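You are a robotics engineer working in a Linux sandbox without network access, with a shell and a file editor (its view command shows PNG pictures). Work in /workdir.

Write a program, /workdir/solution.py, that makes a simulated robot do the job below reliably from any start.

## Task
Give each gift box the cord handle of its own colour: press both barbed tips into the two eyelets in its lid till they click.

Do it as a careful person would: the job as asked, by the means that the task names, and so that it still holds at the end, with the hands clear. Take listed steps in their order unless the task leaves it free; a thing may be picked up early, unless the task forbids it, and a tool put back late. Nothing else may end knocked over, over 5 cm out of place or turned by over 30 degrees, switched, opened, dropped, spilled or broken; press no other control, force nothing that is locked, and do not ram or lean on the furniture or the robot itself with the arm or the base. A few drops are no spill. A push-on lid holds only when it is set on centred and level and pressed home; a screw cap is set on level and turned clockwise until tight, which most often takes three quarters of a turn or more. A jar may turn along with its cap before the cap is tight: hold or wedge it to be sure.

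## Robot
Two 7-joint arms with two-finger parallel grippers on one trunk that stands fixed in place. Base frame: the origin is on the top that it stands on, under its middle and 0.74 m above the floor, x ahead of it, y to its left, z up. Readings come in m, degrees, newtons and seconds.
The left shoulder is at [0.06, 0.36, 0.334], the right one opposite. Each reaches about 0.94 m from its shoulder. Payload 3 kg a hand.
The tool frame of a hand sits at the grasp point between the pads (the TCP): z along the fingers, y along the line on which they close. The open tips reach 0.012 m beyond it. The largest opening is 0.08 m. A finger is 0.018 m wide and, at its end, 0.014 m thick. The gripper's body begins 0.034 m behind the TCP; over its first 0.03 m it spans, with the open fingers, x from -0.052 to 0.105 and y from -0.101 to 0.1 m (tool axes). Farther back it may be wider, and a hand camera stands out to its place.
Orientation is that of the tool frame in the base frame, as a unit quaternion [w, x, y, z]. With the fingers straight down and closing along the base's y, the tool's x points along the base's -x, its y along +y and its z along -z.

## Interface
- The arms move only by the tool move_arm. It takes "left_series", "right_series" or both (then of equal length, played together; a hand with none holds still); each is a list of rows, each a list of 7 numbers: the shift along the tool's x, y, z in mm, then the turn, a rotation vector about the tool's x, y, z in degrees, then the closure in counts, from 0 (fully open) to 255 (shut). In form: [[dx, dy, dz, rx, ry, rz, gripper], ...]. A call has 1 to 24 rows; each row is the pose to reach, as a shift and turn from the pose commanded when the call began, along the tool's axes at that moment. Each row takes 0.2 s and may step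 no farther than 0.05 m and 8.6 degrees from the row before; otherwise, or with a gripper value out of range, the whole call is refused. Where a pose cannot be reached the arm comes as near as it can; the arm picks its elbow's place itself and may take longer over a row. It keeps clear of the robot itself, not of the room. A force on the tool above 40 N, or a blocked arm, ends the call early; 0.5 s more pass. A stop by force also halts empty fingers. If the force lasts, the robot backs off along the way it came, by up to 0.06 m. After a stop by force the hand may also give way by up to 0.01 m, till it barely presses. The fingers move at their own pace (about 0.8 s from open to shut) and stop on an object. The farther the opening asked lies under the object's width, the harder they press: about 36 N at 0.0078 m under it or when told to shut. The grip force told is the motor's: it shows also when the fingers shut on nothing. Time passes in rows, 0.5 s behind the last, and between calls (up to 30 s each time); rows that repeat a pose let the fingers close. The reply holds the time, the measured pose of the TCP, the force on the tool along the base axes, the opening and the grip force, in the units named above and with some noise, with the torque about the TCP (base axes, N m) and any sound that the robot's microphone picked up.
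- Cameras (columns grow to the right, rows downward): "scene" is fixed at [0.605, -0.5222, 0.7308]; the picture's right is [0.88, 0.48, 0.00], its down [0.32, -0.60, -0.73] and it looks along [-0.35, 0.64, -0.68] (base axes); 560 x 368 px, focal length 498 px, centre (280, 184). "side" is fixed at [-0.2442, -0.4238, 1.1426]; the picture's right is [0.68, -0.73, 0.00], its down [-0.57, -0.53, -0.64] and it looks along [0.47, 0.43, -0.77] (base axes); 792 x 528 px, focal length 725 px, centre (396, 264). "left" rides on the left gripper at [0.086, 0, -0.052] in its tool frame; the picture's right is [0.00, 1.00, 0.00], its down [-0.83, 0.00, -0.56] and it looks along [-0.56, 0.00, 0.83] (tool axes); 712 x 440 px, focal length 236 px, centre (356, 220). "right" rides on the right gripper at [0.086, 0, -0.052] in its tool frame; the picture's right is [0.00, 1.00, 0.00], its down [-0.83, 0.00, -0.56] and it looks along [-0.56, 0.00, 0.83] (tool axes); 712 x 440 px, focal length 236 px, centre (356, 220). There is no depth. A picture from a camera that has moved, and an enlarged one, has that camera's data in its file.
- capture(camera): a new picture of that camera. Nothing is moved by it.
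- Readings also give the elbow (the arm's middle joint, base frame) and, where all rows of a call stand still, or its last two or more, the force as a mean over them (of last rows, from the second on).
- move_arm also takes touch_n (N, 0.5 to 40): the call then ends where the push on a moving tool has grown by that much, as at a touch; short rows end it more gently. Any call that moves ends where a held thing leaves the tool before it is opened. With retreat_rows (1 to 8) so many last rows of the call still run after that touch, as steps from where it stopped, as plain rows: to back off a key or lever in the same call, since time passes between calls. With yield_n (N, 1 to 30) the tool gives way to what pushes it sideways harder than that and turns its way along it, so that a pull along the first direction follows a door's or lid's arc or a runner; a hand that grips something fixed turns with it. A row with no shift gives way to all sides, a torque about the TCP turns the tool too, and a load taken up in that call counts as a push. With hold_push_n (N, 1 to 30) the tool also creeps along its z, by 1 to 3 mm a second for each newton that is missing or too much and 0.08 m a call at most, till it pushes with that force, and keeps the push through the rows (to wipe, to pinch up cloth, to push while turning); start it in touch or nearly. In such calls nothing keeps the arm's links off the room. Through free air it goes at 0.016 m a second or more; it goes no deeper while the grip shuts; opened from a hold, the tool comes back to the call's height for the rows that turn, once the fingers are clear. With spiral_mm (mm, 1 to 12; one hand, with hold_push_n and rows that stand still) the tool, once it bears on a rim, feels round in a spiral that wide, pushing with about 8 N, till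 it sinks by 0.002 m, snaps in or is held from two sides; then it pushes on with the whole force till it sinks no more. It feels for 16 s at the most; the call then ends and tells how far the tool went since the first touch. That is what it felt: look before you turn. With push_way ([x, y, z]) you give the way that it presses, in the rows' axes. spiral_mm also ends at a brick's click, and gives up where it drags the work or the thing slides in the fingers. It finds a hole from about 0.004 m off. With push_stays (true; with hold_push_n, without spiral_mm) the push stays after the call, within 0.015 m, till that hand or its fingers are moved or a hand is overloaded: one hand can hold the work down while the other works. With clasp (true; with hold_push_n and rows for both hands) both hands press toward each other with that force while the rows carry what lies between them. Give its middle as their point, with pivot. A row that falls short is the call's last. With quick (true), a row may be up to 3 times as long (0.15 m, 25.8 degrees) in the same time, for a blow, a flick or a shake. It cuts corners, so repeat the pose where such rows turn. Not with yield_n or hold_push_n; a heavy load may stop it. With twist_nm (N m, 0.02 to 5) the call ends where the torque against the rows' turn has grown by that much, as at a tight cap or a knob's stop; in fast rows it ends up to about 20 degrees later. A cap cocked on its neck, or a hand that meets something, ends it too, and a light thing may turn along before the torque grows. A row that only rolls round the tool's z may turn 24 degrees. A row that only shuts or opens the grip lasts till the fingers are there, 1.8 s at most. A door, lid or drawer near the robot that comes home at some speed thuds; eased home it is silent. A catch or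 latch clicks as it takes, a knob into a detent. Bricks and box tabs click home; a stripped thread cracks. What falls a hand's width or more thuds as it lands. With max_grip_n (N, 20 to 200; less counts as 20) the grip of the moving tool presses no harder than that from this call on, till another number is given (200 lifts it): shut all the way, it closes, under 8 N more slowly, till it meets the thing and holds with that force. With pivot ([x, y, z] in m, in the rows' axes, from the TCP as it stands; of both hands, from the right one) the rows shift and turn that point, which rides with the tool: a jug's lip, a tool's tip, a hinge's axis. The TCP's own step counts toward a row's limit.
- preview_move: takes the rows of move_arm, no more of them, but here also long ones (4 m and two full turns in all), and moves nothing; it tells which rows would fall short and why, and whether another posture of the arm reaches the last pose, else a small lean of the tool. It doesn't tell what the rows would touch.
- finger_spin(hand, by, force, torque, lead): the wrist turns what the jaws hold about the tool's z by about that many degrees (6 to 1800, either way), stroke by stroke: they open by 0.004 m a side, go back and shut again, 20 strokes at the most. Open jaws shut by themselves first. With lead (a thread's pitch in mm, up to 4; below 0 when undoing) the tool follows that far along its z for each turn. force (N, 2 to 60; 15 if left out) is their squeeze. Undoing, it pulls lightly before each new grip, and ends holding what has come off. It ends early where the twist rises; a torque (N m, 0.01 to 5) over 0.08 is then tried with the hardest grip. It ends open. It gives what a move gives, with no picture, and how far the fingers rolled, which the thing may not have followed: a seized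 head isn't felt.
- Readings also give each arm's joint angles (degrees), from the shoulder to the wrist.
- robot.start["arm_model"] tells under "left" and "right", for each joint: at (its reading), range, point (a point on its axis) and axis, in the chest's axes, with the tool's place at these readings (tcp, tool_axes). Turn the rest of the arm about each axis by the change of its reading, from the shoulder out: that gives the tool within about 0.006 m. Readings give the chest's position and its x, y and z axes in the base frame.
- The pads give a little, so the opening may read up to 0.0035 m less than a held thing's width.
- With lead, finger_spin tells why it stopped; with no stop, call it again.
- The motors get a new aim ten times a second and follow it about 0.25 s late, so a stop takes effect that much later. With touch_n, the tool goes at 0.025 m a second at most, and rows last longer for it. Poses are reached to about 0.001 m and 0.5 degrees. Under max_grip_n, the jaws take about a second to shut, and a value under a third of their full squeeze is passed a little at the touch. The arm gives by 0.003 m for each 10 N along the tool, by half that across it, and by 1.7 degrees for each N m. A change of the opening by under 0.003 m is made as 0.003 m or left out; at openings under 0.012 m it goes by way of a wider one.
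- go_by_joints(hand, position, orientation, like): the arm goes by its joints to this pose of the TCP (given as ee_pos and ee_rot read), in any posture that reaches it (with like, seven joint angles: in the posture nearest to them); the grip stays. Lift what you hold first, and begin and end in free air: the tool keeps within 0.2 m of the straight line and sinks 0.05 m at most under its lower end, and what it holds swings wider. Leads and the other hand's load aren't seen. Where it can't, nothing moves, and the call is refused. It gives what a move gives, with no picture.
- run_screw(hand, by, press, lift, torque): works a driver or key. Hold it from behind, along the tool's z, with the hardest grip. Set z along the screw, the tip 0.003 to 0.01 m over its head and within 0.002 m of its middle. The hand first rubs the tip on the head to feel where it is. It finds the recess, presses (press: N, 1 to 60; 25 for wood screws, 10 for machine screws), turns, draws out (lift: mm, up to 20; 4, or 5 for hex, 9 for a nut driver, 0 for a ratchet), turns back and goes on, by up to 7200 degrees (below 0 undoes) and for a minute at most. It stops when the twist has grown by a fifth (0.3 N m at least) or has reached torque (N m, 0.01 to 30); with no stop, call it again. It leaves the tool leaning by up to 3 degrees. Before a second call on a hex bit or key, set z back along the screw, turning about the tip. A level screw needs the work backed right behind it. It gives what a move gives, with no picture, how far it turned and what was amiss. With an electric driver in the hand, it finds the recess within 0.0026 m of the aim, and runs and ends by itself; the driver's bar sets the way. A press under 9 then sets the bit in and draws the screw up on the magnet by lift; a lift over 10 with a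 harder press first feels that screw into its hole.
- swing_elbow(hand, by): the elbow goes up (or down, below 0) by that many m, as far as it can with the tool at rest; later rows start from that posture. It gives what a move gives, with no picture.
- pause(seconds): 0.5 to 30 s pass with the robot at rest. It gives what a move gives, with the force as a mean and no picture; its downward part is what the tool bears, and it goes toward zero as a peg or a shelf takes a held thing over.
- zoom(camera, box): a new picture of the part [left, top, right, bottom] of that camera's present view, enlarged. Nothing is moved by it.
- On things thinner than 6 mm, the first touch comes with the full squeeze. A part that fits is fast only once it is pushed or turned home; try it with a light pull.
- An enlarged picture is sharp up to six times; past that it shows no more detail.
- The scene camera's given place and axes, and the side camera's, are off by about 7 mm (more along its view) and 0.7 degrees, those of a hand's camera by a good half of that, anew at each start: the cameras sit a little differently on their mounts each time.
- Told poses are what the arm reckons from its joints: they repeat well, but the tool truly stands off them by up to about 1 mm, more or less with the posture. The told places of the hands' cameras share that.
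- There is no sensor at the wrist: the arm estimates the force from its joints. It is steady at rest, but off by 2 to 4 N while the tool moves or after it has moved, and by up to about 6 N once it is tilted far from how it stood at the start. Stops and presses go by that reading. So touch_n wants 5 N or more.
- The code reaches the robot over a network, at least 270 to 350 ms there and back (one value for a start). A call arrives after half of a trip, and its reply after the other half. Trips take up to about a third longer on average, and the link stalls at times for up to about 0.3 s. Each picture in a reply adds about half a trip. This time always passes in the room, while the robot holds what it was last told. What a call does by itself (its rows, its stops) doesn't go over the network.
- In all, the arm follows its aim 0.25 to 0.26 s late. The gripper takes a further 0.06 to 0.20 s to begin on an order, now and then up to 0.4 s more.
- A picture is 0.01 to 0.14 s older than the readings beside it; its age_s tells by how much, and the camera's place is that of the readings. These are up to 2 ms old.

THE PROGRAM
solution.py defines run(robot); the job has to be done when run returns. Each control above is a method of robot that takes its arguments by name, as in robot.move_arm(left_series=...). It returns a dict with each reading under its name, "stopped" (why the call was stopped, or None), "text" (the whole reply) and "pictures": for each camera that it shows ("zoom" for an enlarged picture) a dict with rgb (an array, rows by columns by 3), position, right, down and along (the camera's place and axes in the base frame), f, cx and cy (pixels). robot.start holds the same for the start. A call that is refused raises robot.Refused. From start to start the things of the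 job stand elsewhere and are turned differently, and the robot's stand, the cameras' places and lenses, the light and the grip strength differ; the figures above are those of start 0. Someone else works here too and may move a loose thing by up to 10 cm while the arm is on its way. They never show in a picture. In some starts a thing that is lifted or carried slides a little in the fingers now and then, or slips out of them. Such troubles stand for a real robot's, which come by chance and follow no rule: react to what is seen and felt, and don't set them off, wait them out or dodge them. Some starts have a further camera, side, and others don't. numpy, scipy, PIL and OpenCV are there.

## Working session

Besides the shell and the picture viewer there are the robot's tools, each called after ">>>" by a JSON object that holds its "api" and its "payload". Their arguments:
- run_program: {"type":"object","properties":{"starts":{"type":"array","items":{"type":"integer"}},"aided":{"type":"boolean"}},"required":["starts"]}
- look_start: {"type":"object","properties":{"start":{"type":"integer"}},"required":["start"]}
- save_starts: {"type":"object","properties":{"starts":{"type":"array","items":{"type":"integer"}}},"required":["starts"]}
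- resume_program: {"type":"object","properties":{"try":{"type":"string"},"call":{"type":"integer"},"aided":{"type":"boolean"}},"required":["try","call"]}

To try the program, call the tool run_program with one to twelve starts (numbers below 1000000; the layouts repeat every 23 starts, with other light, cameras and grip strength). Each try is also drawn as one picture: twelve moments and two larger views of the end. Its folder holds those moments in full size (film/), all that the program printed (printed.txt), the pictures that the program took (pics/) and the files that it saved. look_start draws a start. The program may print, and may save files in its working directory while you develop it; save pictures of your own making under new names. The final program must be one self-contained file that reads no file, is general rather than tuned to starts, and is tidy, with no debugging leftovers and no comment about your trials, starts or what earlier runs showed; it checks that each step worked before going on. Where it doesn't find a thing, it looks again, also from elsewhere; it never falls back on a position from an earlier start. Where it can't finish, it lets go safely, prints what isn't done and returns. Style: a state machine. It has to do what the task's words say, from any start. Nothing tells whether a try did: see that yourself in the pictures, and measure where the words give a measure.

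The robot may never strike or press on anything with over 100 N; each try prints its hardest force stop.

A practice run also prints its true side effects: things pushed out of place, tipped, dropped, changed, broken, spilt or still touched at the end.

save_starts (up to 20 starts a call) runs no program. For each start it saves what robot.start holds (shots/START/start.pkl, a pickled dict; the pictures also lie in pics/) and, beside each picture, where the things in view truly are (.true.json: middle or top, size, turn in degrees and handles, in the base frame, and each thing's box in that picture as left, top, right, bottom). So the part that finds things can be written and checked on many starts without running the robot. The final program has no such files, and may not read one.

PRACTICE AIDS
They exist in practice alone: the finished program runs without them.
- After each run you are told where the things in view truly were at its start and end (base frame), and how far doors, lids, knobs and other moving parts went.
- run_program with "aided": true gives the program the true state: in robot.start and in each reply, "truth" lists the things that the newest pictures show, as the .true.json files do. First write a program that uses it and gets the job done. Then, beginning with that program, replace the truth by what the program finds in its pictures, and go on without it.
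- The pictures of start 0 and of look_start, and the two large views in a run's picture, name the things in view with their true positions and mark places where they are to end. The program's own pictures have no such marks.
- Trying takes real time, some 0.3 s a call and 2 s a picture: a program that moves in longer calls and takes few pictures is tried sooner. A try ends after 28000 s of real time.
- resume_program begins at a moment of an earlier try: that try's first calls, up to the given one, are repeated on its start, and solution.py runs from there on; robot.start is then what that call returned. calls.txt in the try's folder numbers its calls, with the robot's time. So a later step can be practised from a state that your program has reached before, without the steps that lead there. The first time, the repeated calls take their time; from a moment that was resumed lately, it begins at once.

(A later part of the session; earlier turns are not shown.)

```bash
cd /workdir; cat src/b_view.py
```

```text
# ---------------------------------------------------------------- pictures

class View:
    """A picture with its camera; the mount is the camera's shift and turn from its told place."""

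    def __init__(self, picture, mount):
        self.picture = picture
        self.rgb = picture["rgb"]
        self.focal, self.middle = picture["f"], np.array([picture["cx"], picture["cy"]])
        told = np.array([picture["right"], picture["down"], picture["along"]]).T
        self.origin = picture["position"] + told @ mount[:3]
        self.axes = told @ Rotation.from_rotvec(mount[3:]).as_matrix()

    def pixels(self, points):
        """Array coordinates (column, row) of points."""
        seen = (points - self.origin) @ self.axes
        return self.middle - 0.5 + self.focal * seen[..., :2] / np.maximum(seen[..., 2:], 1e-3)

    def rays(self, pixels):
        flat = (pixels + 0.5 - self.middle) / self.focal
        return unit(np.concatenate([flat, np.ones_like(flat[..., :1])], -1) @ self.axes.T)

    def on_level(self, pixels, z):
        rays = self.rays(np.asarray(pixels, float))
        return self.origin + rays * ((z - self.origin[2]) / np.minimum(rays[..., 2:], -1e-3))

    def sample(self, points):
        """The colours seen at a grid of points; black where the picture doesn't reach."""
        where = self.pixels(points).astype(np.float32)
        return cv2.remap(self.rgb, where[..., 0], where[..., 1], cv2.INTER_LINEAR)


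class Flat:
    """What a view shows of a level square, redrawn as seen from straight above."""

    def __init__(self, view, middle, reach, step):
        ticks = np.arange(-reach, reach + step / 2, step)
        self.step = step
        self.points = middle + np.stack([*np.meshgrid(ticks, ticks, indexing="ij"), np.zeros((len(ticks),) * 2)], -1)
        self.rgb = view.sample(self.points).astype(np.float32)

    def cells(self, points):
        return (points - self.points[0, 0])[..., :2] / self.step

    def at(self, layer, points):
        return map_coordinates(layer, np.moveaxis(self.cells(points), -1, 0), order=1)

    def disc(self, radius):
        size = int(radius / self.step)
        return (np.hypot(*np.mgrid[-size:size + 1, -size:size + 1]) <= radius / self.step).astype(np.uint8)

    def blur(self, layer, sigma):
        return cv2.GaussianBlur(layer.astype(np.float32), (0, 0), sigma / self.step)

    def outline(self, points):
        """The cells inside the convex hull of points."""
        hull = cv2.convexHull(np.round(16 * self.cells(points)[:, ::-1]).clip(-1e6, 1e6).astype(np.int32))
        return cv2.fillConvexPoly(np.zeros(self.rgb.shape[:2], np.uint8), hull, 1, shift=4) > 0

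    def joins(self, mask, one, other):
        """Whether two points lie on the same piece of a mask."""
        pieces = cv2.connectedComponents(mask.astype(np.uint8))[1]
        rows, columns = self.cells(np.array([one, other])).astype(int).clip(0, len(pieces) - 1).T
        return len(set(pieces[rows, columns])) == 1

    def blobs(self, mask, radius):
        """The mask's parts that are thick enough to hold a disc."""
        count, labels = cv2.connectedComponents(cv2.morphologyEx(mask.astype(np.uint8), cv2.MORPH_OPEN,
                                                                 self.disc(radius)))
        return [labels == label for label in range(1, count)]


def colour_plane(rgb):
    """Each colour as a complex number: its angle is the hue and its size the saturation."""
    rgb = rgb.astype(np.float32)
    return rgb @ np.exp(2j * np.pi / 3 * np.arange(3)).astype(np.complex64) / (rgb.max(-1) + 10)


def tint(rgb, hue):
    """How much each colour is of this hue, from 0 to 1."""
    colour = colour_plane(rgb) * np.complex64(np.exp(-1j * np.radians(hue)))
    return np.clip((colour.real - 1.1 * np.abs(colour.imag)) / 0.4, 0.0, 1.0)


def vivid_hues(view):
    """The hues of the strongly coloured things in a view."""
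    colour = colour_plane(cv2.blur(view.rgb, (3, 3)))
    counts = np.histogram(np.angle(colour[np.abs(colour) > 0.4], deg=True), 360, (-180, 180))[0]
    counts = gaussian_filter1d(counts.astype(float), 5.0, mode="wrap")
    tallest = np.max([np.roll(counts, shift) for shift in range(-25, 26)], 0)
    return np.flatnonzero((counts == tallest) & (counts > 0.03 * counts.max())) - 179.5


def polish(score, start, steps):
    """The nearby arguments that give the highest score, and that score."""
    simplex = np.vstack([np.zeros(len(steps)), np.eye(len(steps))])
    best = minimize(lambda change: -score(start + change * steps), simplex[0], method="Nelder-Mead",
                    options={"initial_simplex": simplex, "xatol": 0.03, "fatol": 1e-3})
    return start + best.x * steps, -best.fun


def find_eyelet(view, near, reach):
    """The middle of the pale or dark dot on a lid within reach of a place, or None."""
    flat = Flat(view, near, reach + 0.009, 0.0004)
    chroma = flat.blur(flat.rgb.max(-1) - flat.rgb.min(-1), 0.0005)
    lid = np.median(chroma)
    if lid < 15:
        return None
    lack = np.clip(1 - chroma / lid, 0.0, 1.0)
    dot = flat.disc(0.8 * EYELET_RADIUS)
    round_it = heading(np.arange(0.0, 360.0, 30.0)) * 0.007
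    inside = cv2.filter2D(lack, -1, dot / dot.sum())
    within = np.linalg.norm(flat.points - near, axis=-1) < reach
    places = flat.points[within]
    contrast = inside[within] - np.sort(flat.at(lack, places[:, None] + round_it), 1)[:, -2]
    if contrast.max() < 0.2:
        return None
    middle = places[contrast.argmax()]
    level = 0.4 * flat.at(inside, middle[None])[0]
    for _ in range(3):
        weight = np.clip(lack - level, 0.0, level) * (np.linalg.norm(flat.points - middle, axis=-1) < 0.0058)
        middle = np.average(flat.points.reshape(-1, 3), 0, weight.ravel() + 1e-9)
    return middle


def find_box(view, hue, farthest):
    """The box of this hue by its outline, no farther ahead than given, or None."""
    flat = Flat(view, np.array([0.35, 0.0, LID_Z]), 0.52, 0.004)
    found = []
    for blob in flat.blobs(tint(flat.rgb, hue) > 0.5, 0.016):
        if not 0.6 < blob.sum() * flat.step ** 2 / (4 * BOX_HALF[0] * BOX_HALF[1]) < 3.5:
            continue
        middle = flat.points[blob].mean(0)
        if middle[0] > farthest:
            continue
        near = Flat(view, middle, 0.13, 0.0015)
        parts = near.blobs(tint(near.rgb, hue) > 0.5, 0.004)
        if not parts:
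            continue
        shape = max(parts, key=np.sum)

        def match(values):
            corners = Box(hue, np.r_[values[:2], LID_Z], values[2]).corners()
            lid, whole = near.outline(corners[1::2]), near.outline(view.on_level(view.pixels(corners), LID_Z))
            return ((shape & lid).sum() - (shape & ~whole).sum()) / lid.sum()

        first = max((np.r_[middle[:2], angle] for angle in range(0, 180, 15)), key=match)
        found.append(polish(match, first, np.array([0.008, 0.008, 8.0])))
    values, score = max(found, key=lambda fit: fit[1], default=(None, 0.0))
    return Box(hue, np.r_[values[:2], LID_Z], values[2]) if score > 0.85 else None


def settle_on_eyelets(view, box, reach=0.008):
    """Move a box onto those of its empty eyelets that the view shows, and tell how many they are."""
    seen = {which: find_eyelet(view, box.eyelet(which), reach) for which in (0, 1) if not box.seated[which]}
    seen = {which: place for which, place in seen.items() if place is not None}
    if len(seen) == 2:
        if abs(np.linalg.norm(seen[1] - seen[0]) - EYELET_GAP) > 0.004:
            return 0
        box.angle = bearing(seen[1] - seen[0])
    if seen:
        box.middle = box.middle + np.mean([place - box.eyelet(which) for which, place in seen.items()], 0)
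    return len(seen)


def patch(along, across):
    return np.array(list(product(along, across))) / 1000


SLEEVE_SPOTS = patch(np.arange(-18.5, 0, 3.4), (-4.5, -1.5, 1.5, 4.5))
BESIDE_SPOTS = patch(np.arange(-17.0, 0, 3.0), (-8.5, 8.5))
AHEAD_SPOTS = patch((1.5, 4.0), (-4.5, -1.5, 1.5, 4.5))
BARB_SPOTS = patch((3.0, 5.0, 7.0, 9.0), (-1.0, 1.0))
BESIDE_BARB_SPOTS = patch((4.0, 8.0), (-7.0, 7.0))
CORD_SPOTS = patch((-25.0, -28.0), (0.0,))


class Traces:
    """What a view shows of one box's handle in a square of the table."""

    def __init__(self, view, box, boxes, middle, reach, step):
        self.box, self.boxes = box, boxes
        self.flat = flat = Flat(view, np.r_[middle[:2], SLEEVE_RADIUS], reach, step)
        self.colour = colour = tint(flat.rgb, box.hue)
        for other in boxes:
            hidden = flat.outline(view.on_level(view.pixels(other.corners()), SLEEVE_RADIUS))
            colour[cv2.dilate(hidden.astype(np.uint8), flat.disc(0.003)) > 0] = 0.0
        for blob in flat.blobs(colour > 0.5, 0.012):
            colour[cv2.dilate(blob.astype(np.uint8), flat.disc(0.006)) > 0] = 0.0
        self.soft, self.light = flat.blur(colour, 0.0007), flat.blur(np.log(flat.rgb.min(-1) + 10), 0.0007)

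    @property
    def places(self):
        """The places that the handle covers."""
        return self.flat.points[self.colour > 0.35]

    def marks(self, values):
        """For a sleeve's front and heading: the colour on, beside and ahead of it, the barb and the cord."""
        axes = np.array([heading(values[2]), heading(values[2] + 90.0)])

        def mean(layer, spots):
            return self.flat.at(layer, np.r_[values[:2], 0.0] + spots @ axes).mean()

        barb = np.clip(mean(self.light, BARB_SPOTS) - mean(self.light, BESIDE_BARB_SPOTS), -0.3, 0.6)
        return (mean(self.soft, SLEEVE_SPOTS), mean(self.soft, BESIDE_SPOTS), mean(self.soft, AHEAD_SPOTS),
                barb, mean(self.soft, CORD_SPOTS))

    def match(self, values):
        return np.dot(self.marks(values), (1.0, -0.6, -0.45, 0.4, 0.1))

    def tip_near(self, values):
        values, score = polish(self.match, values, np.array([0.002, 0.002, 8.0]))
        return Tip(self.box, np.r_[values[:2], SLEEVE_RADIUS], wrap(values[2]), score)

    def tips(self):
        """The tips that lie flat, the clearest first."""
        flat, found, tips = self.flat, [], []
        for blob in flat.blobs(self.colour > 0.5, 0.004):
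            places = flat.points[blob][:, :2]
            order = places[np.argsort(places @ np.linalg.eigh(np.cov(places.T))[1][:, 1])]
            for part in np.array_split(order, int(np.clip(len(order) * flat.step ** 2 / 0.00016, 1, 6))):
                guesses = (np.r_[part.mean(0) + 0.011 * heading(angle)[:2], angle] for angle in range(0, 360, 15))
                found.append(self.tip_near(max(guesses, key=self.match)))
        for tip in sorted(found, key=lambda tip: -tip.score):
            has_barb = self.marks(np.r_[tip.front[:2], tip.angle])[3] > 0.08
            if tip.score > 0.68 and has_barb and all(tip.is_apart_from(other) for other in tips):
                tips.append(tip)
        if len(tips) > 1:
            any_colour = np.max([tint(flat.rgb, other.hue) for other in self.boxes], 0)
            ends = tips[0].middle, tips[1].middle
            covered = flat.joins(any_colour > 0.15, *ends) and not flat.joins(self.colour > 0.15, *ends)
            tips[0].covered = tips[1].covered = covered
        return tips


def fit_mount(views, eyelets):
    """The camera's shift and turn that make these views agree on the eyelets, or None if they show too few."""
    sightings = []
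    for view in views:
        seen = {k: find_eyelet(view, eyelet, 0.018) for k, eyelet in enumerate(eyelets)}
        seen = {k: view.pixels(place) for k, place in seen.items() if place is not None}
        if seen:
            sightings.append((view.picture, list(seen), np.array(list(seen.values()))))
    if len(sightings) < 4:
        return None

    def misses(values):
        mount, places = values[:6], values[6:].reshape(-1, 2)
        parts = [(View(picture, mount).on_level(pixels, LID_Z)[:, :2] - places[which]).ravel() / 0.0003
                 for picture, which, pixels in sightings]
        return np.concatenate(parts + [mount / np.repeat([0.004, 0.008], 3), (places - eyelets[:, :2]).ravel() / 0.02])

    values = np.r_[np.zeros(6), eyelets[:, :2].ravel()]
    for scale in (10.0, 1.0):
        fit = least_squares(misses, values, loss="cauchy", f_scale=scale, x_scale=0.001)
        values = fit.x
    return values[:6] if np.median(np.abs(fit.fun)) < 2.0 else None


def tip_edges():
    """Points on the edges of an eight-sided tip that points along x, from its nose.

    Each row has the place, the edge's direction, the normals of the faces that meet
    there, and whether the edge is on the round barb and so shows only as an outline.
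    """
    def corner(ring, angle):
        back, radius = TIP_PROFILE[ring]
        return np.r_[-back, radius / np.cos(np.pi / 8) * heading(angle)[:2]]

    def normal(ring, angle):
        back, wider = TIP_PROFILE[ring + 1] - TIP_PROFILE[ring]
        return np.r_[wider, back * heading(angle)[:2]]

    edges = []
    for ring, angle in product(range(1, len(TIP_PROFILE) - 1), np.arange(0.0, 360.0, 45.0)):
        start, face = corner(ring, angle + 22.5), normal(ring, angle)
        edges.append((start, corner(ring, angle - 22.5), face, normal(ring - 1, angle), False))
        if TIP_PROFILE[ring + 1, 0] > TIP_PROFILE[ring, 0]:
            edges.append((start, corner(ring + 1, angle + 22.5), face, normal(ring, angle + 45.0),
                          TIP_PROFILE[ring, 0] < BARB_LENGTH))
    rows = []
    for start, end, *rest in edges:
        count = int(np.linalg.norm(end - start) / 0.0016) + 1
        rows += [np.hstack([start + (end - start) * (k + 0.5) / count, unit(end - start), *rest]) for k in range(count)]
    return np.array(rows)


TIP_EDGES = tip_edges()


class Edges:
    """Which way a view's edges run, with faint and strong ones made alike."""

    def __init__(self, view, blur):
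        smooth = cv2.GaussianBlur(np.sqrt(view.rgb.astype(np.float32) + 4), (0, 0), blur)
        down, right = np.gradient(smooth, axis=(0, 1))
        twice = ((right + 1j * down) ** 2).sum(-1)
        size = np.sqrt(np.abs(twice)).astype(np.float32)
        twice /= (size + 1e-6) * (cv2.dilate(size, np.ones((2 * int(2 * blur) + 1,) * 2, np.uint8)) + 0.08 / blur)
        self.view, self.layer = view, np.dstack([twice.real, twice.imag]).astype(np.float32)

    def match(self, noses, axes):
        """How well a tip with each of these noses and axes fits the edges, from 0 to 1."""
        place, way, one, other = np.split(TIP_EDGES[:, :12], 4, axis=1)
        eye = (self.view.origin - noses)[:, None] @ axes - place
        one, other = (eye * one).sum(-1) > 0, (eye * other).sum(-1) > 0
        seen = np.where(TIP_EDGES[:, 12] > 0, one ^ other, one | other)
        pixels, further = (self.view.pixels(noses[:, None] + points @ axes.transpose(0, 2, 1))
                           for points in (place, place + 1e-4 * way))
        angle = 2 * np.arctan2(*np.moveaxis(further - pixels, -1, 0)[::-1])
        found = cv2.remap(self.layer, pixels.astype(np.float32), None, cv2.INTER_LINEAR)
        across = -found[..., 0] * np.cos(angle) - found[..., 1] * np.sin(angle)
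        return (seen * np.maximum(across, 0.0)).sum(1) / seen.sum(1)


def fit_tip(view, tips_at, ticks):
    """The values at which a tip fits a view best, and how well; the search starts from a grid of ticks.

    tips_at gives the noses and the axes for rows of values.
    """
    steps = np.array([row[1] - row[0] for row in ticks])
    moves = np.array([move for move in product((-1, 0, 1), repeat=len(ticks)) if np.abs(move).sum() <= 2])
    values = np.array(list(product(*ticks)), float)
    edges = Edges(view, 3.0)
    scores = np.concatenate([edges.match(*tips_at(part)) for part in np.array_split(values, len(values) // 400 + 1)])
    for blur, share, rounds, kept in ((3.0, 0.45, 3, 12), (1.8, 0.22, 4, 6), (1.2, 0.09, 6, 3)):
        edges, values = Edges(view, blur), values[np.argsort(-scores)[:kept]]
        for _ in range(rounds):
            near = values[:, None] + share * steps * moves
            scores = edges.match(*tips_at(near.reshape(-1, len(ticks)))).reshape(near.shape[:2])
            values, scores = near[np.arange(len(near)), scores.argmax(1)], scores.max(1)
    return values[scores.argmax()], scores.max()


def rolled(along, side, roll):
    """Axes of tips with these directions, rolled about them."""
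    cos, sin = np.moveaxis(heading(roll)[..., :2, None], -2, 0)
    third = np.cross(along, side)
    return np.stack([along, cos * side + sin * third, cos * third - sin * side], -1)


def fit_hold(view, place, turn, hold):
    """How the tip sits in the fingers by the hand's own view, or None if it isn't seen there."""
    ray = unit(hold.middle - CAMERA_AT)
    shifts = np.array([np.cross(ray, SIDE), SIDE, ray]) / 1000

    def tips_at(values):
        along = heading(hold.slant + values[:, 3])[:, [0, 2, 1]]
        noses = hold.middle + values[:, :3] @ shifts + TIP_LENGTH / 2 * along
        return place + noses @ turn.T, turn @ rolled(along, SIDE, values[:, 4])

    values, score = fit_tip(view, tips_at, [np.arange(-10, 10.1, 0.625), np.arange(-1.5, 1.6, 0.75), (-6, 0, 6),
                                            np.arange(-24, 25, 12), (0, 22.5)])
    if score < 0.39:
        return None
    if abs(values[2]) < 3.0 and abs(values[3]) < 4.0:
        # Distance and slant are the least sure, so a small change in them is mostly noise.
        values[2:4] *= 0.2
    return Hold((tips_at(values[None])[0][0] - place) @ turn, wrap(hold.slant + values[3]))
```

```bash
cd /workdir; cat src/c_arm.py
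```

```text
# ---------------------------------------------------------------- the arms

class Chain:
    """An arm's kinematics, for many postures at once."""

    def __init__(self, model, chest):
        self.rest = np.array(model["at"])
        self.low, self.high = np.array(model["range"]).T
        self.points = np.array(model["point"]) + chest
        self.axes = unit(np.array(model["axis"]))
        self.cross = np.array([np.cross(np.eye(3), axis) for axis in self.axes])
        self.tcp = np.array(model["tcp"]) + chest
        self.tool = np.array(model["tool_axes"]).T

    def forward(self, joints):
        """The tool's places and axes, and each joint's point and axis."""
        count = len(joints)
        turn, shift = np.tile(np.eye(3), (count, 1, 1)), np.zeros((count, 3))
        points, axes = np.zeros((count, 7, 3)), np.zeros((count, 7, 3))
        angles = np.radians(joints - self.rest)[..., None, None]
        for i, cross in enumerate(self.cross):
            points[:, i], axes[:, i] = turn @ self.points[i] + shift, turn @ self.axes[i]
            turn = turn @ (np.eye(3) + np.sin(angles[:, i]) * cross + (1 - np.cos(angles[:, i])) * (cross @ cross))
            shift = points[:, i] - turn @ self.points[i]
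        return turn @ self.tcp + shift, turn @ self.tool, points, axes

    def seeds(self, place, turn):
        """First guesses for each tool pose, with the elbow and the wrist in several postures."""
        postures = np.array([(swing, 30, -0.7 * swing, 130, wrist, 30, 0)
                             for swing in (-40, -20, 0, 25, 45, 62, 80) for wrist in (-120, 0, 120)], float)
        joints = np.tile(postures, (len(place), 1))
        place, turn = np.repeat(place, len(postures), 0), np.repeat(turn, len(postures), 0)
        reach = place - 0.2 * turn[:, :, 2] - self.points[0]
        joints[:, 0] += np.degrees(np.arctan2(reach[:, 1], reach[:, 0])) * self.axes[0, 2]
        _, tool, _, axes = self.forward(joints)
        rest = tool.transpose(0, 2, 1) @ turn
        roll = np.arctan2(rest[:, 1, 0] - rest[:, 0, 1], rest[:, 0, 0] + rest[:, 1, 1])
        joints[:, 6] += np.degrees(roll) * np.sign((axes[:, 6] * tool[:, :, 2]).sum(1))
        return joints, len(postures)

    def solve(self, place, turn, joints, fresh=False, lever=0.3):
        """Joint angles near the given ones, and how far inside their ranges they are (below 0: no solution).

        A fresh guess first keeps its shoulder's swing, then gives it up to get off the joints' limits.
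        The lever weighs the tool's turn against its place.
        """
        middle, span = (self.low + self.high) / 2, (self.high - self.low) / 2
        for left in range(18 if fresh else 7, 0, -1):
            at, tool, points, axes = self.forward(joints)
            error = np.c_[place - at, lever * Rotation.from_matrix(turn @ tool.transpose(0, 2, 1)).as_rotvec()]
            slope = np.concatenate([np.cross(axes, at[:, None] - points), lever * axes], 2)
            wish = np.zeros_like(joints)
            if left > 9:
                slope[:, 0] = 0.0
            elif fresh and left > 2:
                joints = middle + wrap(joints - middle)
                wish = np.radians(np.sign(middle - joints) * np.clip(np.abs(joints - middle) - span + 16, 0, 16))
            error_left = error - np.einsum("nj,njk->nk", wish, slope)
            inner = slope.transpose(0, 2, 1) @ slope + 1e-4 * np.eye(6)
            step = wish + (slope @ np.linalg.solve(inner, error_left[..., None]))[..., 0]
            joints = joints + np.degrees(step * np.minimum(1.0, 0.6 / (np.abs(step).max(1, keepdims=True) + 1e-9)))
        margin = (span - np.abs(joints - middle)).min(1)
        return joints, np.where(np.linalg.norm(error, axis=1) < 0.002, margin, -99.0)

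    def link_spheres(self, joints):
        """The elbow, the forearm and the wrist as spheres' middles."""
        points, axes = self.forward(joints)[2:]
        share = np.linspace(0.0, 1.0, 6)[:, None]
        elbow, across = points[:, 3, None], 0.05 * axes[:, 3, None]
        forearm = elbow * (1 - share) + points[:, 5, None] * share
        return np.concatenate([elbow + across, elbow - across, forearm], 1)

    def parked_line(self):
        """A line through the parked arm, from its foot to its hand."""
        place, _, points, _ = self.forward(PARK_JOINTS[None])
        return [points[0, 0] * LEVEL, points[0, 0], points[0, 2], points[0, 5], place[0] + 0.05 * UP]


class Arm:
    """One arm: its readings, its moves and its camera."""

    def __init__(self, robot, side):
        self.robot, self.side = robot, side
        self.chain = Chain(robot.start["arm_model"][side], np.array(robot.start["chest position"]))
        self.neighbour = [point * [1, -1, 1] for point in self.chain.parked_line()]
        self.reply = robot.start
        self.closure = 0.0
        self.mount = np.zeros(6)
        self.parked = False
        lens = robot.start["pictures"][side]
        self.focal, self.picture_size = lens["f"], np.array(lens["rgb"].shape[1::-1])

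    def read(self, name):
        return np.array(self.reply[f"{self.side}_{name}"], float)

    @property
    def place(self):
        return self.read("ee_pos")

    @property
    def turn(self):
        return Rotation.from_quat(np.roll(self.read("ee_rot"), -1)).as_matrix()

    @property
    def joints(self):
        return self.read("joint angles")

    @property
    def pose(self):
        turn = self.turn
        angle = bearing(turn[:, 1]) - 90.0
        return np.r_[self.place, angle, np.degrees(np.arctan2(turn[:, 2] @ heading(angle), -turn[2, 2]))]

    def send(self, rows, **options):
        self.reply = self.robot.move_arm(**{f"{self.side}_series": rows}, **options)
        return not self.reply["stopped"]

    def row(self, origin, place, turn):
        shift = origin[1].T @ (place - origin[0]) * 1000
        spin = Rotation.from_matrix(origin[1].T @ turn).as_rotvec(degrees=True)
        return [*map(float, shift), *map(float, spin), self.closure]

    def steps(self, poses, stride, swing):
        """Tool frames from here through the poses, no more than a stride and a swing apart."""
        steps = [(self.place, self.turn)]
        for place, turn in zip(*frames(poses)):
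            last_place, last_turn = steps[-1]
            spin = Rotation.from_matrix(last_turn.T @ turn).as_rotvec(degrees=True)
            count = int(max(np.linalg.norm(place - last_place) / stride, np.linalg.norm(spin) / swing)) + 1
            steps += [(last_place + (place - last_place) * share,
                       last_turn @ Rotation.from_rotvec(spin * share, degrees=True).as_matrix())
                      for share in np.arange(1, count + 1) / count]
        return steps

    def reaches(self, poses):
        """Whether the robot expects to get through these poses from its present posture."""
        steps = self.steps(poses, 0.25, 30.0)
        rows = [self.row(steps[0], *step) for step in steps[1:25]]
        return "short" not in self.robot.preview_move(**{f"{self.side}_series": rows})["text"]

    def follow(self, poses, stride=0.035, **options):
        """Go through the poses in straight lines; tell whether the last one was reached."""
        steps = self.steps(poses, stride, 7.5)
        for first in range(0, len(steps) - 1, 22):
            if not self.send([self.row(steps[first], *step) for step in steps[first + 1:first + 23]], **options):
                return False
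        return self.is_at(*steps[-1])

    def is_at(self, place, turn):
        off = Rotation.from_matrix(self.turn.T @ turn).magnitude()
        return np.linalg.norm(self.place - place) < 0.005 and np.degrees(off) < 3.0

    def nudge(self, shift, **options):
        """Shift the commanded pose by a short step in base axes."""
        row = self.row((np.zeros(3), self.turn), np.asarray(shift, float), self.turn)
        return self.send([row, row], **options)

    def set_opening(self, width):
        self.closure = float(255 * (1 - width / 0.08))

    def grip(self, width):
        self.set_opening(width)
        self.send([[0, 0, 0, 0, 0, 0, self.closure]] * 3)

    def swing_to(self, joints):
        """Go to a posture by the joints; tell whether that worked."""
        place, turn = (part[0] for part in self.chain.forward(joints[None])[:2])
        quaternion = np.roll(Rotation.from_matrix(turn).as_quat(), 1)
        try:
            self.reply = self.robot.go_by_joints(hand=self.side, position=place.tolist(),
                                                 orientation=quaternion.tolist(), like=joints.tolist())
        except self.robot.Refused:
            return False
        return self.is_at(place, turn)

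    def look(self, target=None, radius=None):
        """A picture from the hand's camera: all of it, or enlarged about a target."""
        if target is None:
            return View(self.robot.capture(camera=self.side)["pictures"][self.side], self.mount)
        seen = CAMERA_AXES.T @ (self.turn.T @ (target - self.place) - CAMERA_AT)
        depth, size = max(seen[2], 0.02), self.picture_size
        half = size / size[1] * np.clip(self.focal * radius / depth, size[1] / 12, size[1] / 2)
        middle = np.clip(size / 2 + self.focal * seen[:2] / depth, half, size - half)
        box = np.round(np.r_[middle - half, middle + half]).astype(int).tolist()
        return View(self.robot.zoom(camera=self.side, box=box)["pictures"]["zoom"], self.mount)
```

```bash
cd /workdir; cat src/d_world.py
```

```text
# ---------------------------------------------------------------- the table and what is on it

@dataclass(eq=False)
class Box:
    hue: float
    middle: np.ndarray
    angle: float
    seated: list = field(default_factory=lambda: [False, False])
    mishaps: int = 0

    @property
    def empty(self):
        return [which for which in (0, 1) if not self.seated[which]]

    @property
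    def anchor(self):
        """Where the cord leaves the tip that is in, or None."""
        return self.eyelet(self.seated.index(True)) + SLEEVE_LENGTH * UP if any(self.seated) else None

    def eyelet(self, which):
        return self.middle + (which - 0.5) * EYELET_GAP * heading(self.angle)

    def corners(self):
        axes = np.array([heading(self.angle), heading(self.angle + 90.0), UP])
        return self.middle * [1, 1, 0.5] + (np.array(list(product((-1, 1), repeat=3))) * BOX_HALF) @ axes


@dataclass(eq=False)
class Tip:
    """A tip that lies flat: the middle of its sleeve's front face and its barb's heading.

    It is covered when another handle lies across its cord.
    """
    box: Box
    front: np.ndarray
    angle: float
    score: float = 0.0
    covered: bool = False

    @property
    def middle(self):
        return self.front - SLEEVE_LENGTH / 2 * heading(self.angle)

    def is_apart_from(self, other):
        return np.linalg.norm(self.middle - other.middle) > 0.011


@dataclass(eq=False)
class Hold:
    """A tip in the fingers: its nose in the tool frame, and its slant from the tool's x toward the tool's z."""
    nose: np.ndarray
    slant: float
    is_seen: bool = True

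    @classmethod
    def of(cls, tip, place, turn):
        axis = heading(tip.angle) @ turn
        nose = (tip.front + BARB_LENGTH * heading(tip.angle) - place) @ turn
        return cls(nose * [1, 0, 1], bearing(axis[::2]))

    @property
    def axis(self):
        return heading(self.slant)[[0, 2, 1]]

    @property
    def middle(self):
        return self.nose - TIP_LENGTH / 2 * self.axis

    @property
    def is_fit_to_press(self):
        """Whether the tip slants so that the hand can set it upright, and stands out far enough."""
        return 27.0 < self.slant < 62.0 and self.nose @ self.axis > 0.026

    def upright(self, place, angle):
        """The hand's pose that has the nose at a place, pointing down."""
        return pose_with(self.nose, place, angle, 90.0 - self.slant)


class World:
    """What the arms have to keep clear of."""

    def __init__(self):
        self.boxes = []
        self.tips = []
        self.cords = {}
        self.chart_foot = 0.52

    def distance(self, points, arm=None):
        """From points to the nearest thing on the table or round it; for an arm, the other arm is one of them."""
        x, y, z = np.moveaxis(points, -1, 0)
        behind = x - self.chart_foot
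        gaps = [np.maximum(0.486 * z - 0.874 * behind, z - 0.235), 0.19 - behind, 0.56 - np.abs(y),
                rod_distance(points, (0, 0, 0), (0, 0, 0.04), 0.06),
                block_distance(points, (-0.015, 0, 0.1), 0.0, (0.1, 0.035, 0.02)),
                rod_distance(points, (0, 0, 0.1), (-0.17, 0, 0.8), 0.03)]
        if arm is not None:
            gaps += [rod_distance(points, *ends, 0.125) for ends in zip(arm.neighbour, arm.neighbour[1:])]
        for box in self.boxes:
            gaps.append(block_distance(points, box.middle * [1, 1, 0.5], box.angle, BOX_HALF))
            gaps += [rod_distance(points, box.eyelet(which), box.eyelet(which) + 0.02 * UP, 0.007)
                     for which in (0, 1) if box.seated[which]]
        return np.min(gaps, 0)

    def hand_cost(self, arm, place, turn):
        """How tight it is for the hand at each tool pose; infinite where it would touch."""
        body = place[:, None] + HAND_BODY[:, :3] @ turn.transpose(0, 2, 1)
        fingers = place[:, None] + HAND_FINGERS[:, :3] @ turn.transpose(0, 2, 1)
        room = (np.minimum(self.distance(body, arm), body[..., 2] + 0.004) - HAND_BODY[:, 3]).min(1)
        return 2 * squeeze(room, 0.005, 0.025) + squeeze(self.distance(fingers).min(1), 0.001, 0.004)

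    def cord_gap(self, start, end, boxes):
        """How far from a line on the table the handles of these boxes keep, but for a few specks."""
        places = np.vstack([np.ones((6, 3))] + [self.cords[box] for box in boxes if box in self.cords])
        return np.partition(rod_distance(places * LEVEL, start * LEVEL, end * LEVEL, 0.0), 5)[5]

    def tangle(self, start, end, box):
        """How likely this box's handle is to catch another when laid along a line: from 0 to 1."""
        gap = self.cord_gap(start, end, [other for other in self.boxes if other is not box])
        return float(np.clip((0.06 - gap) / 0.05, 0.0, 1.0) ** 2)

    def table_room(self, arms, start, end):
        """How far a line on the table keeps from the boxes, the chart and the robot."""
        places = np.linspace(start, end, 6) * LEVEL + 0.03 * UP
        return min(self.distance(places, arm).min() for arm in arms)

    def arm_cost(self, arm, joints):
        links = arm.chain.link_spheres(joints)
        return squeeze(np.minimum(self.distance(links, arm), links[..., 2]).min(1) - 0.065, 0.005, 0.05)


def squeeze(room, least, ample):
    """A cost that is nothing with ample room, 1 with the least, and infinite below that."""
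    return np.where(room < least, np.inf, np.clip((ample - room) / (ample - least), 0.0, 1.0) ** 2)


# ---------------------------------------------------------------- planning

@dataclass(eq=False)
class Plan:
    """Poses for a hand to follow, with the arm's posture at each."""
    cost: float
    arm: Arm
    poses: np.ndarray
    joints: np.ndarray
    about: object = None

    def is_like(self, other):
        off = np.abs(self.poses[-1] - other.poses[-1])
        return self.arm is other.arm and off[:3].max() < 0.03 and np.abs(wrap(off[3:])).max() < 12.0


def easiest(plans):
    return sorted((plan for plan in plans if np.isfinite(plan.cost)), key=lambda plan: plan.cost)


def least_cost(plans):
    return min((plan.cost for plan in plans), default=np.inf)


def rate(world, arm, options, key=0):
    """Plans for those options (path, cost of its own, what it is about) that the arm can follow, easiest first.

    The postures are chosen at the pose numbered key.
    """
    if not options:
        return []
    paths = np.array([option[0] for option in options], float)
    order = sorted(range(paths.shape[1]), key=lambda k: abs(k - key))
    place, turn = frames(paths)
    tight = np.zeros(len(paths))
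    for k in order:
        free = np.isfinite(tight)
        tight[free] = np.maximum(tight[free], world.hand_cost(arm, place[free, k], turn[free, k]))
    index = np.flatnonzero(np.isfinite(tight))
    if not len(index):
        return []
    first, count = arm.chain.seeds(place[index, key], turn[index, key])
    index = np.repeat(index, count)
    joints, strain = np.zeros((len(index), len(order), 7)), np.zeros(len(index))
    for k in order:
        guess = first if k == key else joints[:, k + np.sign(key - k)]
        joints[:, k], margin = arm.chain.solve(place[index, k], turn[index, k], guess, fresh=k == key)
        strain = np.maximum(strain, squeeze(margin, 3.0, 22.0) + world.arm_cost(arm, joints[:, k]))
        keep = np.isfinite(strain)
        index, joints, strain = index[keep], joints[keep], strain[keep]
        if not len(index):
            return []
    total = tight[index] + strain + (joints[:, key, 2] / 150.0) ** 2
    best = {(index[i], *np.round(joints[i, key, 4:] / 90.0)): i for i in np.argsort(-total)}
    return easiest(Plan(total[i] + options[n][1], arm, paths[n], joints[i], options[n][2])
                   for (n, *_), i in best.items())


def routes(world, arm, start, goal, anchor=None):
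    """(cost, postures to go through) for the ways from one posture to another, easiest first.

    With an anchor the hand holds a cord that is fast there, so it stays near it and turns little.
    """
    ends, turns = arm.chain.forward(np.array([start, goal]))[:2]
    cramped = np.isinf(world.hand_cost(arm, ends[:1], turns[:1]) + world.arm_cost(arm, start[None]))[0]
    ways = [[goal]]
    if anchor is None:
        ways += [[(start + goal) / 2 + [swing, -lift, 0, -lift / 2, 0, 0, 0], goal]
                 for lift, swing in product((15, 30), (0, -25, 25))] + [[PARK_JOINTS, goal]]
    for count in (1, 2, 3):
        share = np.arange(1, count + 1)[:, None] / (count + 1)
        places = ends[0] + (ends[1] - ends[0]) * share + 0.02 * UP
        joints, margin = arm.chain.solve(places, turns[0], start + (goal - start) * share, lever=0.0)
        if margin.min() > 2.0:
            ways.append([*joints, goal])

    def cost(way):
        stops = [start, *way]
        joints = np.vstack([np.linspace(a, b, 24 // len(way) + 2)[1:] for a, b in zip(stops, stops[1:])])
        place, turn = arm.chain.forward(joints)[:2]
        tight = world.hand_cost(arm, place, turn) + world.arm_cost(arm, joints)
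        escape = np.argmax(np.isfinite(tight)) if cramped else 0
        total = tight[escape:].max() + 0.5 * escape + 30 * max(ends[:, 2].min() - 0.02 - place[:, 2].min(), 0.0) + 0.1 * len(way)
        if anchor is not None:
            swing = Rotation.from_matrix(turn[:-1].transpose(0, 2, 1) @ turn[1:]).magnitude().sum()
            total += squeeze(CORD_LENGTH - np.linalg.norm(place - anchor, axis=1).max(), 0.025, 0.05)
            total += (np.degrees(swing) / 180.0) ** 4
        return float(total)

    return sorted((way for way in zip(map(cost, ways), ways) if np.isfinite(way[0])), key=lambda way: way[0])


def effort(start, goal):
    return float((((goal - start) / 250.0) ** 2).sum())


def reached_from(world, start, plans, anchor=None, count=6):
    """The easiest of the plans when the way to them from a posture is counted in."""
    plans = easiest(replace(plan, cost=plan.cost + effort(start, plan.joints[0])) for plan in plans)[:count]
    for plan in plans:
        ways = routes(world, plan.arm, start, plan.joints[0], anchor)
        plan.cost += ways[0][0] if ways else np.inf
    return easiest(plans)


def grasp_pose(tip, angle, tilt):
    """The pose that has the sleeve between the pads and the fingers' lowest edge just off the table."""
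    slope = np.radians(abs(tilt))
    place = tip.front - GRIP_BACK * heading(tip.angle)
    return np.r_[place[:2], 0.001 + 0.012 * np.cos(slope) + 0.009 * np.sin(slope), angle, tilt]


def way_down(grasp, box):
    """Straight down to a grasp, from as high as the tip can be lifted again."""
    return [at_height(grasp, 0.14 if any(box.seated) else CARRY_Z), raised(grasp, 0.11), raised(grasp, 0.035), grasp]


def way_in(hold, eyelet, angle):
    """From over the eyelet to the seat, and away along the fingers."""
    seat = hold.upright(eyelet - BARB_LENGTH * UP, angle)
    return [hold.upright(eyelet + HOVER * UP, angle), seat, backed_off(seat)]


def crowding(world, tip):
    """The cost of cords where the fingers close on a tip; another handle's may be lifted along."""
    place, side = tip.front - GRIP_BACK * heading(tip.angle), heading(tip.angle + 90.0)
    own = min(world.cord_gap(place + 0.02 * way, place + 0.026 * way, [tip.box]) for way in (side, -side))
    other = world.cord_gap(place - 0.024 * side, place + 0.024 * side, set(world.boxes) - {tip.box})
    return 1.5 * (own < 0.008) + 7.0 * (other < 0.014) + 4.0 * tip.covered


def usual_hold(slant):
    """How a tip sits in fingers that took it leaning toward its barb."""
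    tip = Tip(None, SLEEVE_RADIUS * UP, 0.0)
    return Hold.of(tip, *frames(grasp_pose(tip, 180.0, -slant)))


def slant_cost(slant):
    return ((slant - SLANTS[0]) / 15.0) ** 2


def plan_takes(world, arm, tips, slant):
    """Plans for taking any of these tips with the fingers leaning toward the barb."""
    def has_room(tip):
        """At the steepest slant the hand's heel is too low to pass over another tip."""
        heel = tip.front - HEEL_BACK * heading(tip.angle)
        return slant < max(SLANTS) or all(np.linalg.norm(other.middle - heel) > 0.04
                                          for other in world.tips if other.box is not tip.box)

    return rate(world, arm, [(way_down(grasp_pose(tip, tip.angle + 180.0, -slant), tip.box), slant_cost(slant), tip)
                             for tip in filter(has_room, tips)], key=3)


def plan_any_take(world, arm, tips, turns=(180.0, 0.0)):
    """Plans for taking a tip in whatever way there is room for; with the camera over its barb it can be regripped."""
    options = [(way_down(grasp_pose(tip, tip.angle + turn, tilt), tip.box), (tilt / 60.0) ** 2 + DETOUR_COST * (not turn), tip)
               for tip, turn, tilt in product(tips, turns, (-42, -28, -14, 0, 14, 24))]
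    return rate(world, arm, options, key=3)


def plan_last_eyelet(world, arm, hold, box):
    """Plans for pressing a held tip into the eyelet that is left."""
    which, = box.empty
    eyelet = box.eyelet(which)
    to_first = bearing(box.middle - eyelet)
    options = [([hold.upright(eyelet + 0.08 * UP, angle)] + way_in(hold, eyelet, angle),
                float(abs(wrap(angle + 180.0 - to_first)) < 25.0), which) for angle in PRESS_HEADINGS]
    return rate(world, arm, options, key=2)


def plan_first_eyelet(world, arm, hold, box, ways_out):
    """Plans for letting the hanging tip down on the table and going on from there to an eyelet in view."""
    seats = rate(world, arm, [(way_in(hold, box.eyelet(which), angle), 0.0, (which, angle))
                              for which, angle in product((0, 1), PRESS_HEADINGS)], key=1)
    seats, plans = sorted({seat.about for seat in seats}), []
    for swings in ((0.0,), (-35.0, 35.0), (-75.0, 75.0)):
        options = []
        for (which, out, cost), (there, angle), swing in product(ways_out, seats, swings):
            if which == there and abs(wrap(out - angle)) >= 75.0:
                last = way_in(hold, box.eyelet(which), angle)
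                path = [np.r_[last[0][:2] + far * heading(out)[:2], z, angle + share * swing, last[0][4] - upright]
                        for far, z, upright, share in LAY_OUT_PATH]
                options.append((path + last, cost + abs(swing) / 100.0, which))
        plans += rate(world, arm, options, key=len(LAY_OUT_PATH) + 1)
        if least_cost(plans) < 4.0:
            break
    return easiest(plans)


def second_tip_costs(world, arms, tips):
    """For places where the second tip of a box might lie: how hard it would be to take it at all, and to press it in."""
    any_way, direct = dict.fromkeys(tips, 10.0), dict.fromkeys(tips, 10.0)
    for arm in arms:
        for take in plan_any_take(world, arm, tips, turns=(180.0,)):
            any_way[take.about] = min(any_way[take.about], take.cost)
        for slant in SLANTS:
            presses = plan_last_eyelet(world, arm, usual_hold(slant), tips[0].box)
            for take, press in product(plan_takes(world, arm, tips, slant), presses):
                twist = (wrap(press.poses[0, 3] - take.poses[0, 3]) / 130.0) ** 4
                cost = take.cost + press.cost + effort(take.joints[0], press.joints[0]) + twist
                direct[take.about] = min(direct[take.about], cost)
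    return np.array(list(any_way.values())), np.array(list(direct.values()))


def lay_outs(world, arms, box):
    """For a box without tips: (eyelet, heading from it, cost) for each good way to lay out the second tip."""
    found = []
    for which in (0, 1):
        tips = [Tip(box, (box.eyelet(which) + LAY_OUT * heading(out)) * LEVEL + SLEEVE_RADIUS * UP, out)
                for out in range(60, 301, 10)]
        box.seated[which] = True
        any_way, direct = second_tip_costs(world, arms, tips)
        box.seated[which] = False
        costs = gaussian_filter1d(0.8 * any_way + 0.2 * direct, 1.0, mode="constant", cval=10.0) + 0.5 * direct.min()
        for tip, cost in zip(tips, costs):
            line = tip.front - 0.06 * heading(tip.angle), tip.front + 0.02 * heading(tip.angle)
            if world.table_room(arms, *line) > 0.025:
                found.append((which, tip.angle, cost + 6.0 * world.tangle(*line, box)))
    return sorted(found, key=lambda way: way[2])[:10]


def plan_presses(world, arms, box):
    """For each arm and slant: the plans for pressing the box's next tip in."""
    if any(box.seated):
        return {(arm, slant): plan_last_eyelet(world, arm, usual_hold(slant), box) for arm, slant in product(arms, SLANTS)}
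    ways_out = lay_outs(world, arms, box)
    return {(arm, slant): plan_first_eyelet(world, arm, usual_hold(slant), box, ways_out)
            for arm, slant in product(arms, SLANTS)}


def onward_cost(world, joints, presses, box):
    """How hard it is to get from a posture to the best of these presses; only a tethered tip may have no way there."""
    return least_cost(reached_from(world, joints, presses, box.anchor) if any(box.seated) else presses)


def plan_handle(world, arms, box, tips):
    """Plans for taking one of these tips, with what follows counted in: pressing it in, or else a regrip first."""
    plans, presses = [], plan_presses(world, arms, box)
    for arm in arms:
        for slant in SLANTS:
            plans += [replace(take, cost=take.cost + onward_cost(world, take.joints[0], presses[arm, slant], box))
                      for take in plan_takes(world, arm, tips, slant)[:3]]
        rest = min(20.0, *(least_cost(presses[arm, slant]) for slant in SLANTS)) + any(box.seated)
        plans += [replace(take, cost=take.cost + DETOUR_COST + rest) for take in plan_any_take(world, arm, tips)]
    return easiest(plans)


def free_spots(world, arms, box):
    """(cost, tip, where its cord comes from) for places where a box's tip can be laid."""
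    def lying(place, angle):
        return Tip(box, place * LEVEL + SLEEVE_RADIUS * UP, angle)

    if any(box.seated):
        spots = [((turn / 90.0) ** 2, lying(box.anchor + (LAY_OUT - abs(turn) / 4000) * heading(out), out + turn),
                  box.anchor + 0.08 * heading(out))
                 for out, turn in product(range(70, 291, 10), (0, 15, -15, 30, -30, 60, -60, 100, -100, 140, -140))]
    else:
        tips = [lying(np.array([x, y, 0.0]), angle) for x, y, angle in
                product((0.16, 0.22, 0.28, 0.34), np.arange(-0.4, 0.41, 0.08), range(0, 360, 30))]
        spots = [(0.3 * bool(bend), tip, tip.front - TRAIL * heading(tip.angle + bend))
                 for tip, bend in product(tips, (0, -50, 50))]
    return [(cost + 6.0 * world.tangle(source, tip.front, box), tip, source) for cost, tip, source in spots
            if world.table_room(arms, source, tip.front) > 0.025]


def plan_lay_down(world, arms, arm, hold, box):
    """Plans for laying the held tip flat with its cord drawn out behind it.

    Those that are about a tip end with a new grip on it, the others with the hand drawn back.
    """
    backward = hold.axis[0] < 0
    tilt = np.clip(-wrap(hold.slant - 180.0 * backward), -50.0, 24.0)
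    spots, presses, plans = free_spots(world, arms, box), plan_presses(world, arms, box), []
    for slant in [slant for slant in SLANTS if presses[arm, slant] and not backward] + [None]:
        takes = [grasp_pose(tip, tip.angle + 180.0, -(slant or SLANTS[0])) for _, tip, _ in spots]
        tight = np.minimum(world.hand_cost(arm, *frames(takes)), np.inf if slant else 3.0)
        options = []
        for (cost, tip, source), take, more in zip(spots, takes, tight):
            end = pose_with(hold.nose, tip.front + BARB_LENGTH * heading(tip.angle), tip.angle + 180.0 * (not backward), tilt)
            end[2] = max(end[2], grasp_pose(tip, 0.0, tilt)[2]) + 0.001
            back = np.r_[(source - end[:3])[:2], 0.0, 0.0, 0.0]
            stops = ((0.0, 0.12),) if any(box.seated) else ((1.0, 0.32), (1.0, 0.245), (0.45, 0.115))
            last = take if slant else backed_off(end)
            path = [at_height(end + share * back, z) for share, z in stops] + [raised(end, 0.025), end, last, at_height(last, 0.14)]
            options.append((path, cost + more, tip if slant else None))
        options = sorted(options, key=lambda option: option[1])[:400]
        for plan in rate(world, arm, options, key=len(stops) + 2)[:8]:
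            plan.cost += slant_cost(slant) + onward_cost(world, plan.joints[-1], presses[arm, slant], box) if slant else 20.0
            plans.append(plan)
    return easiest(plans)
```

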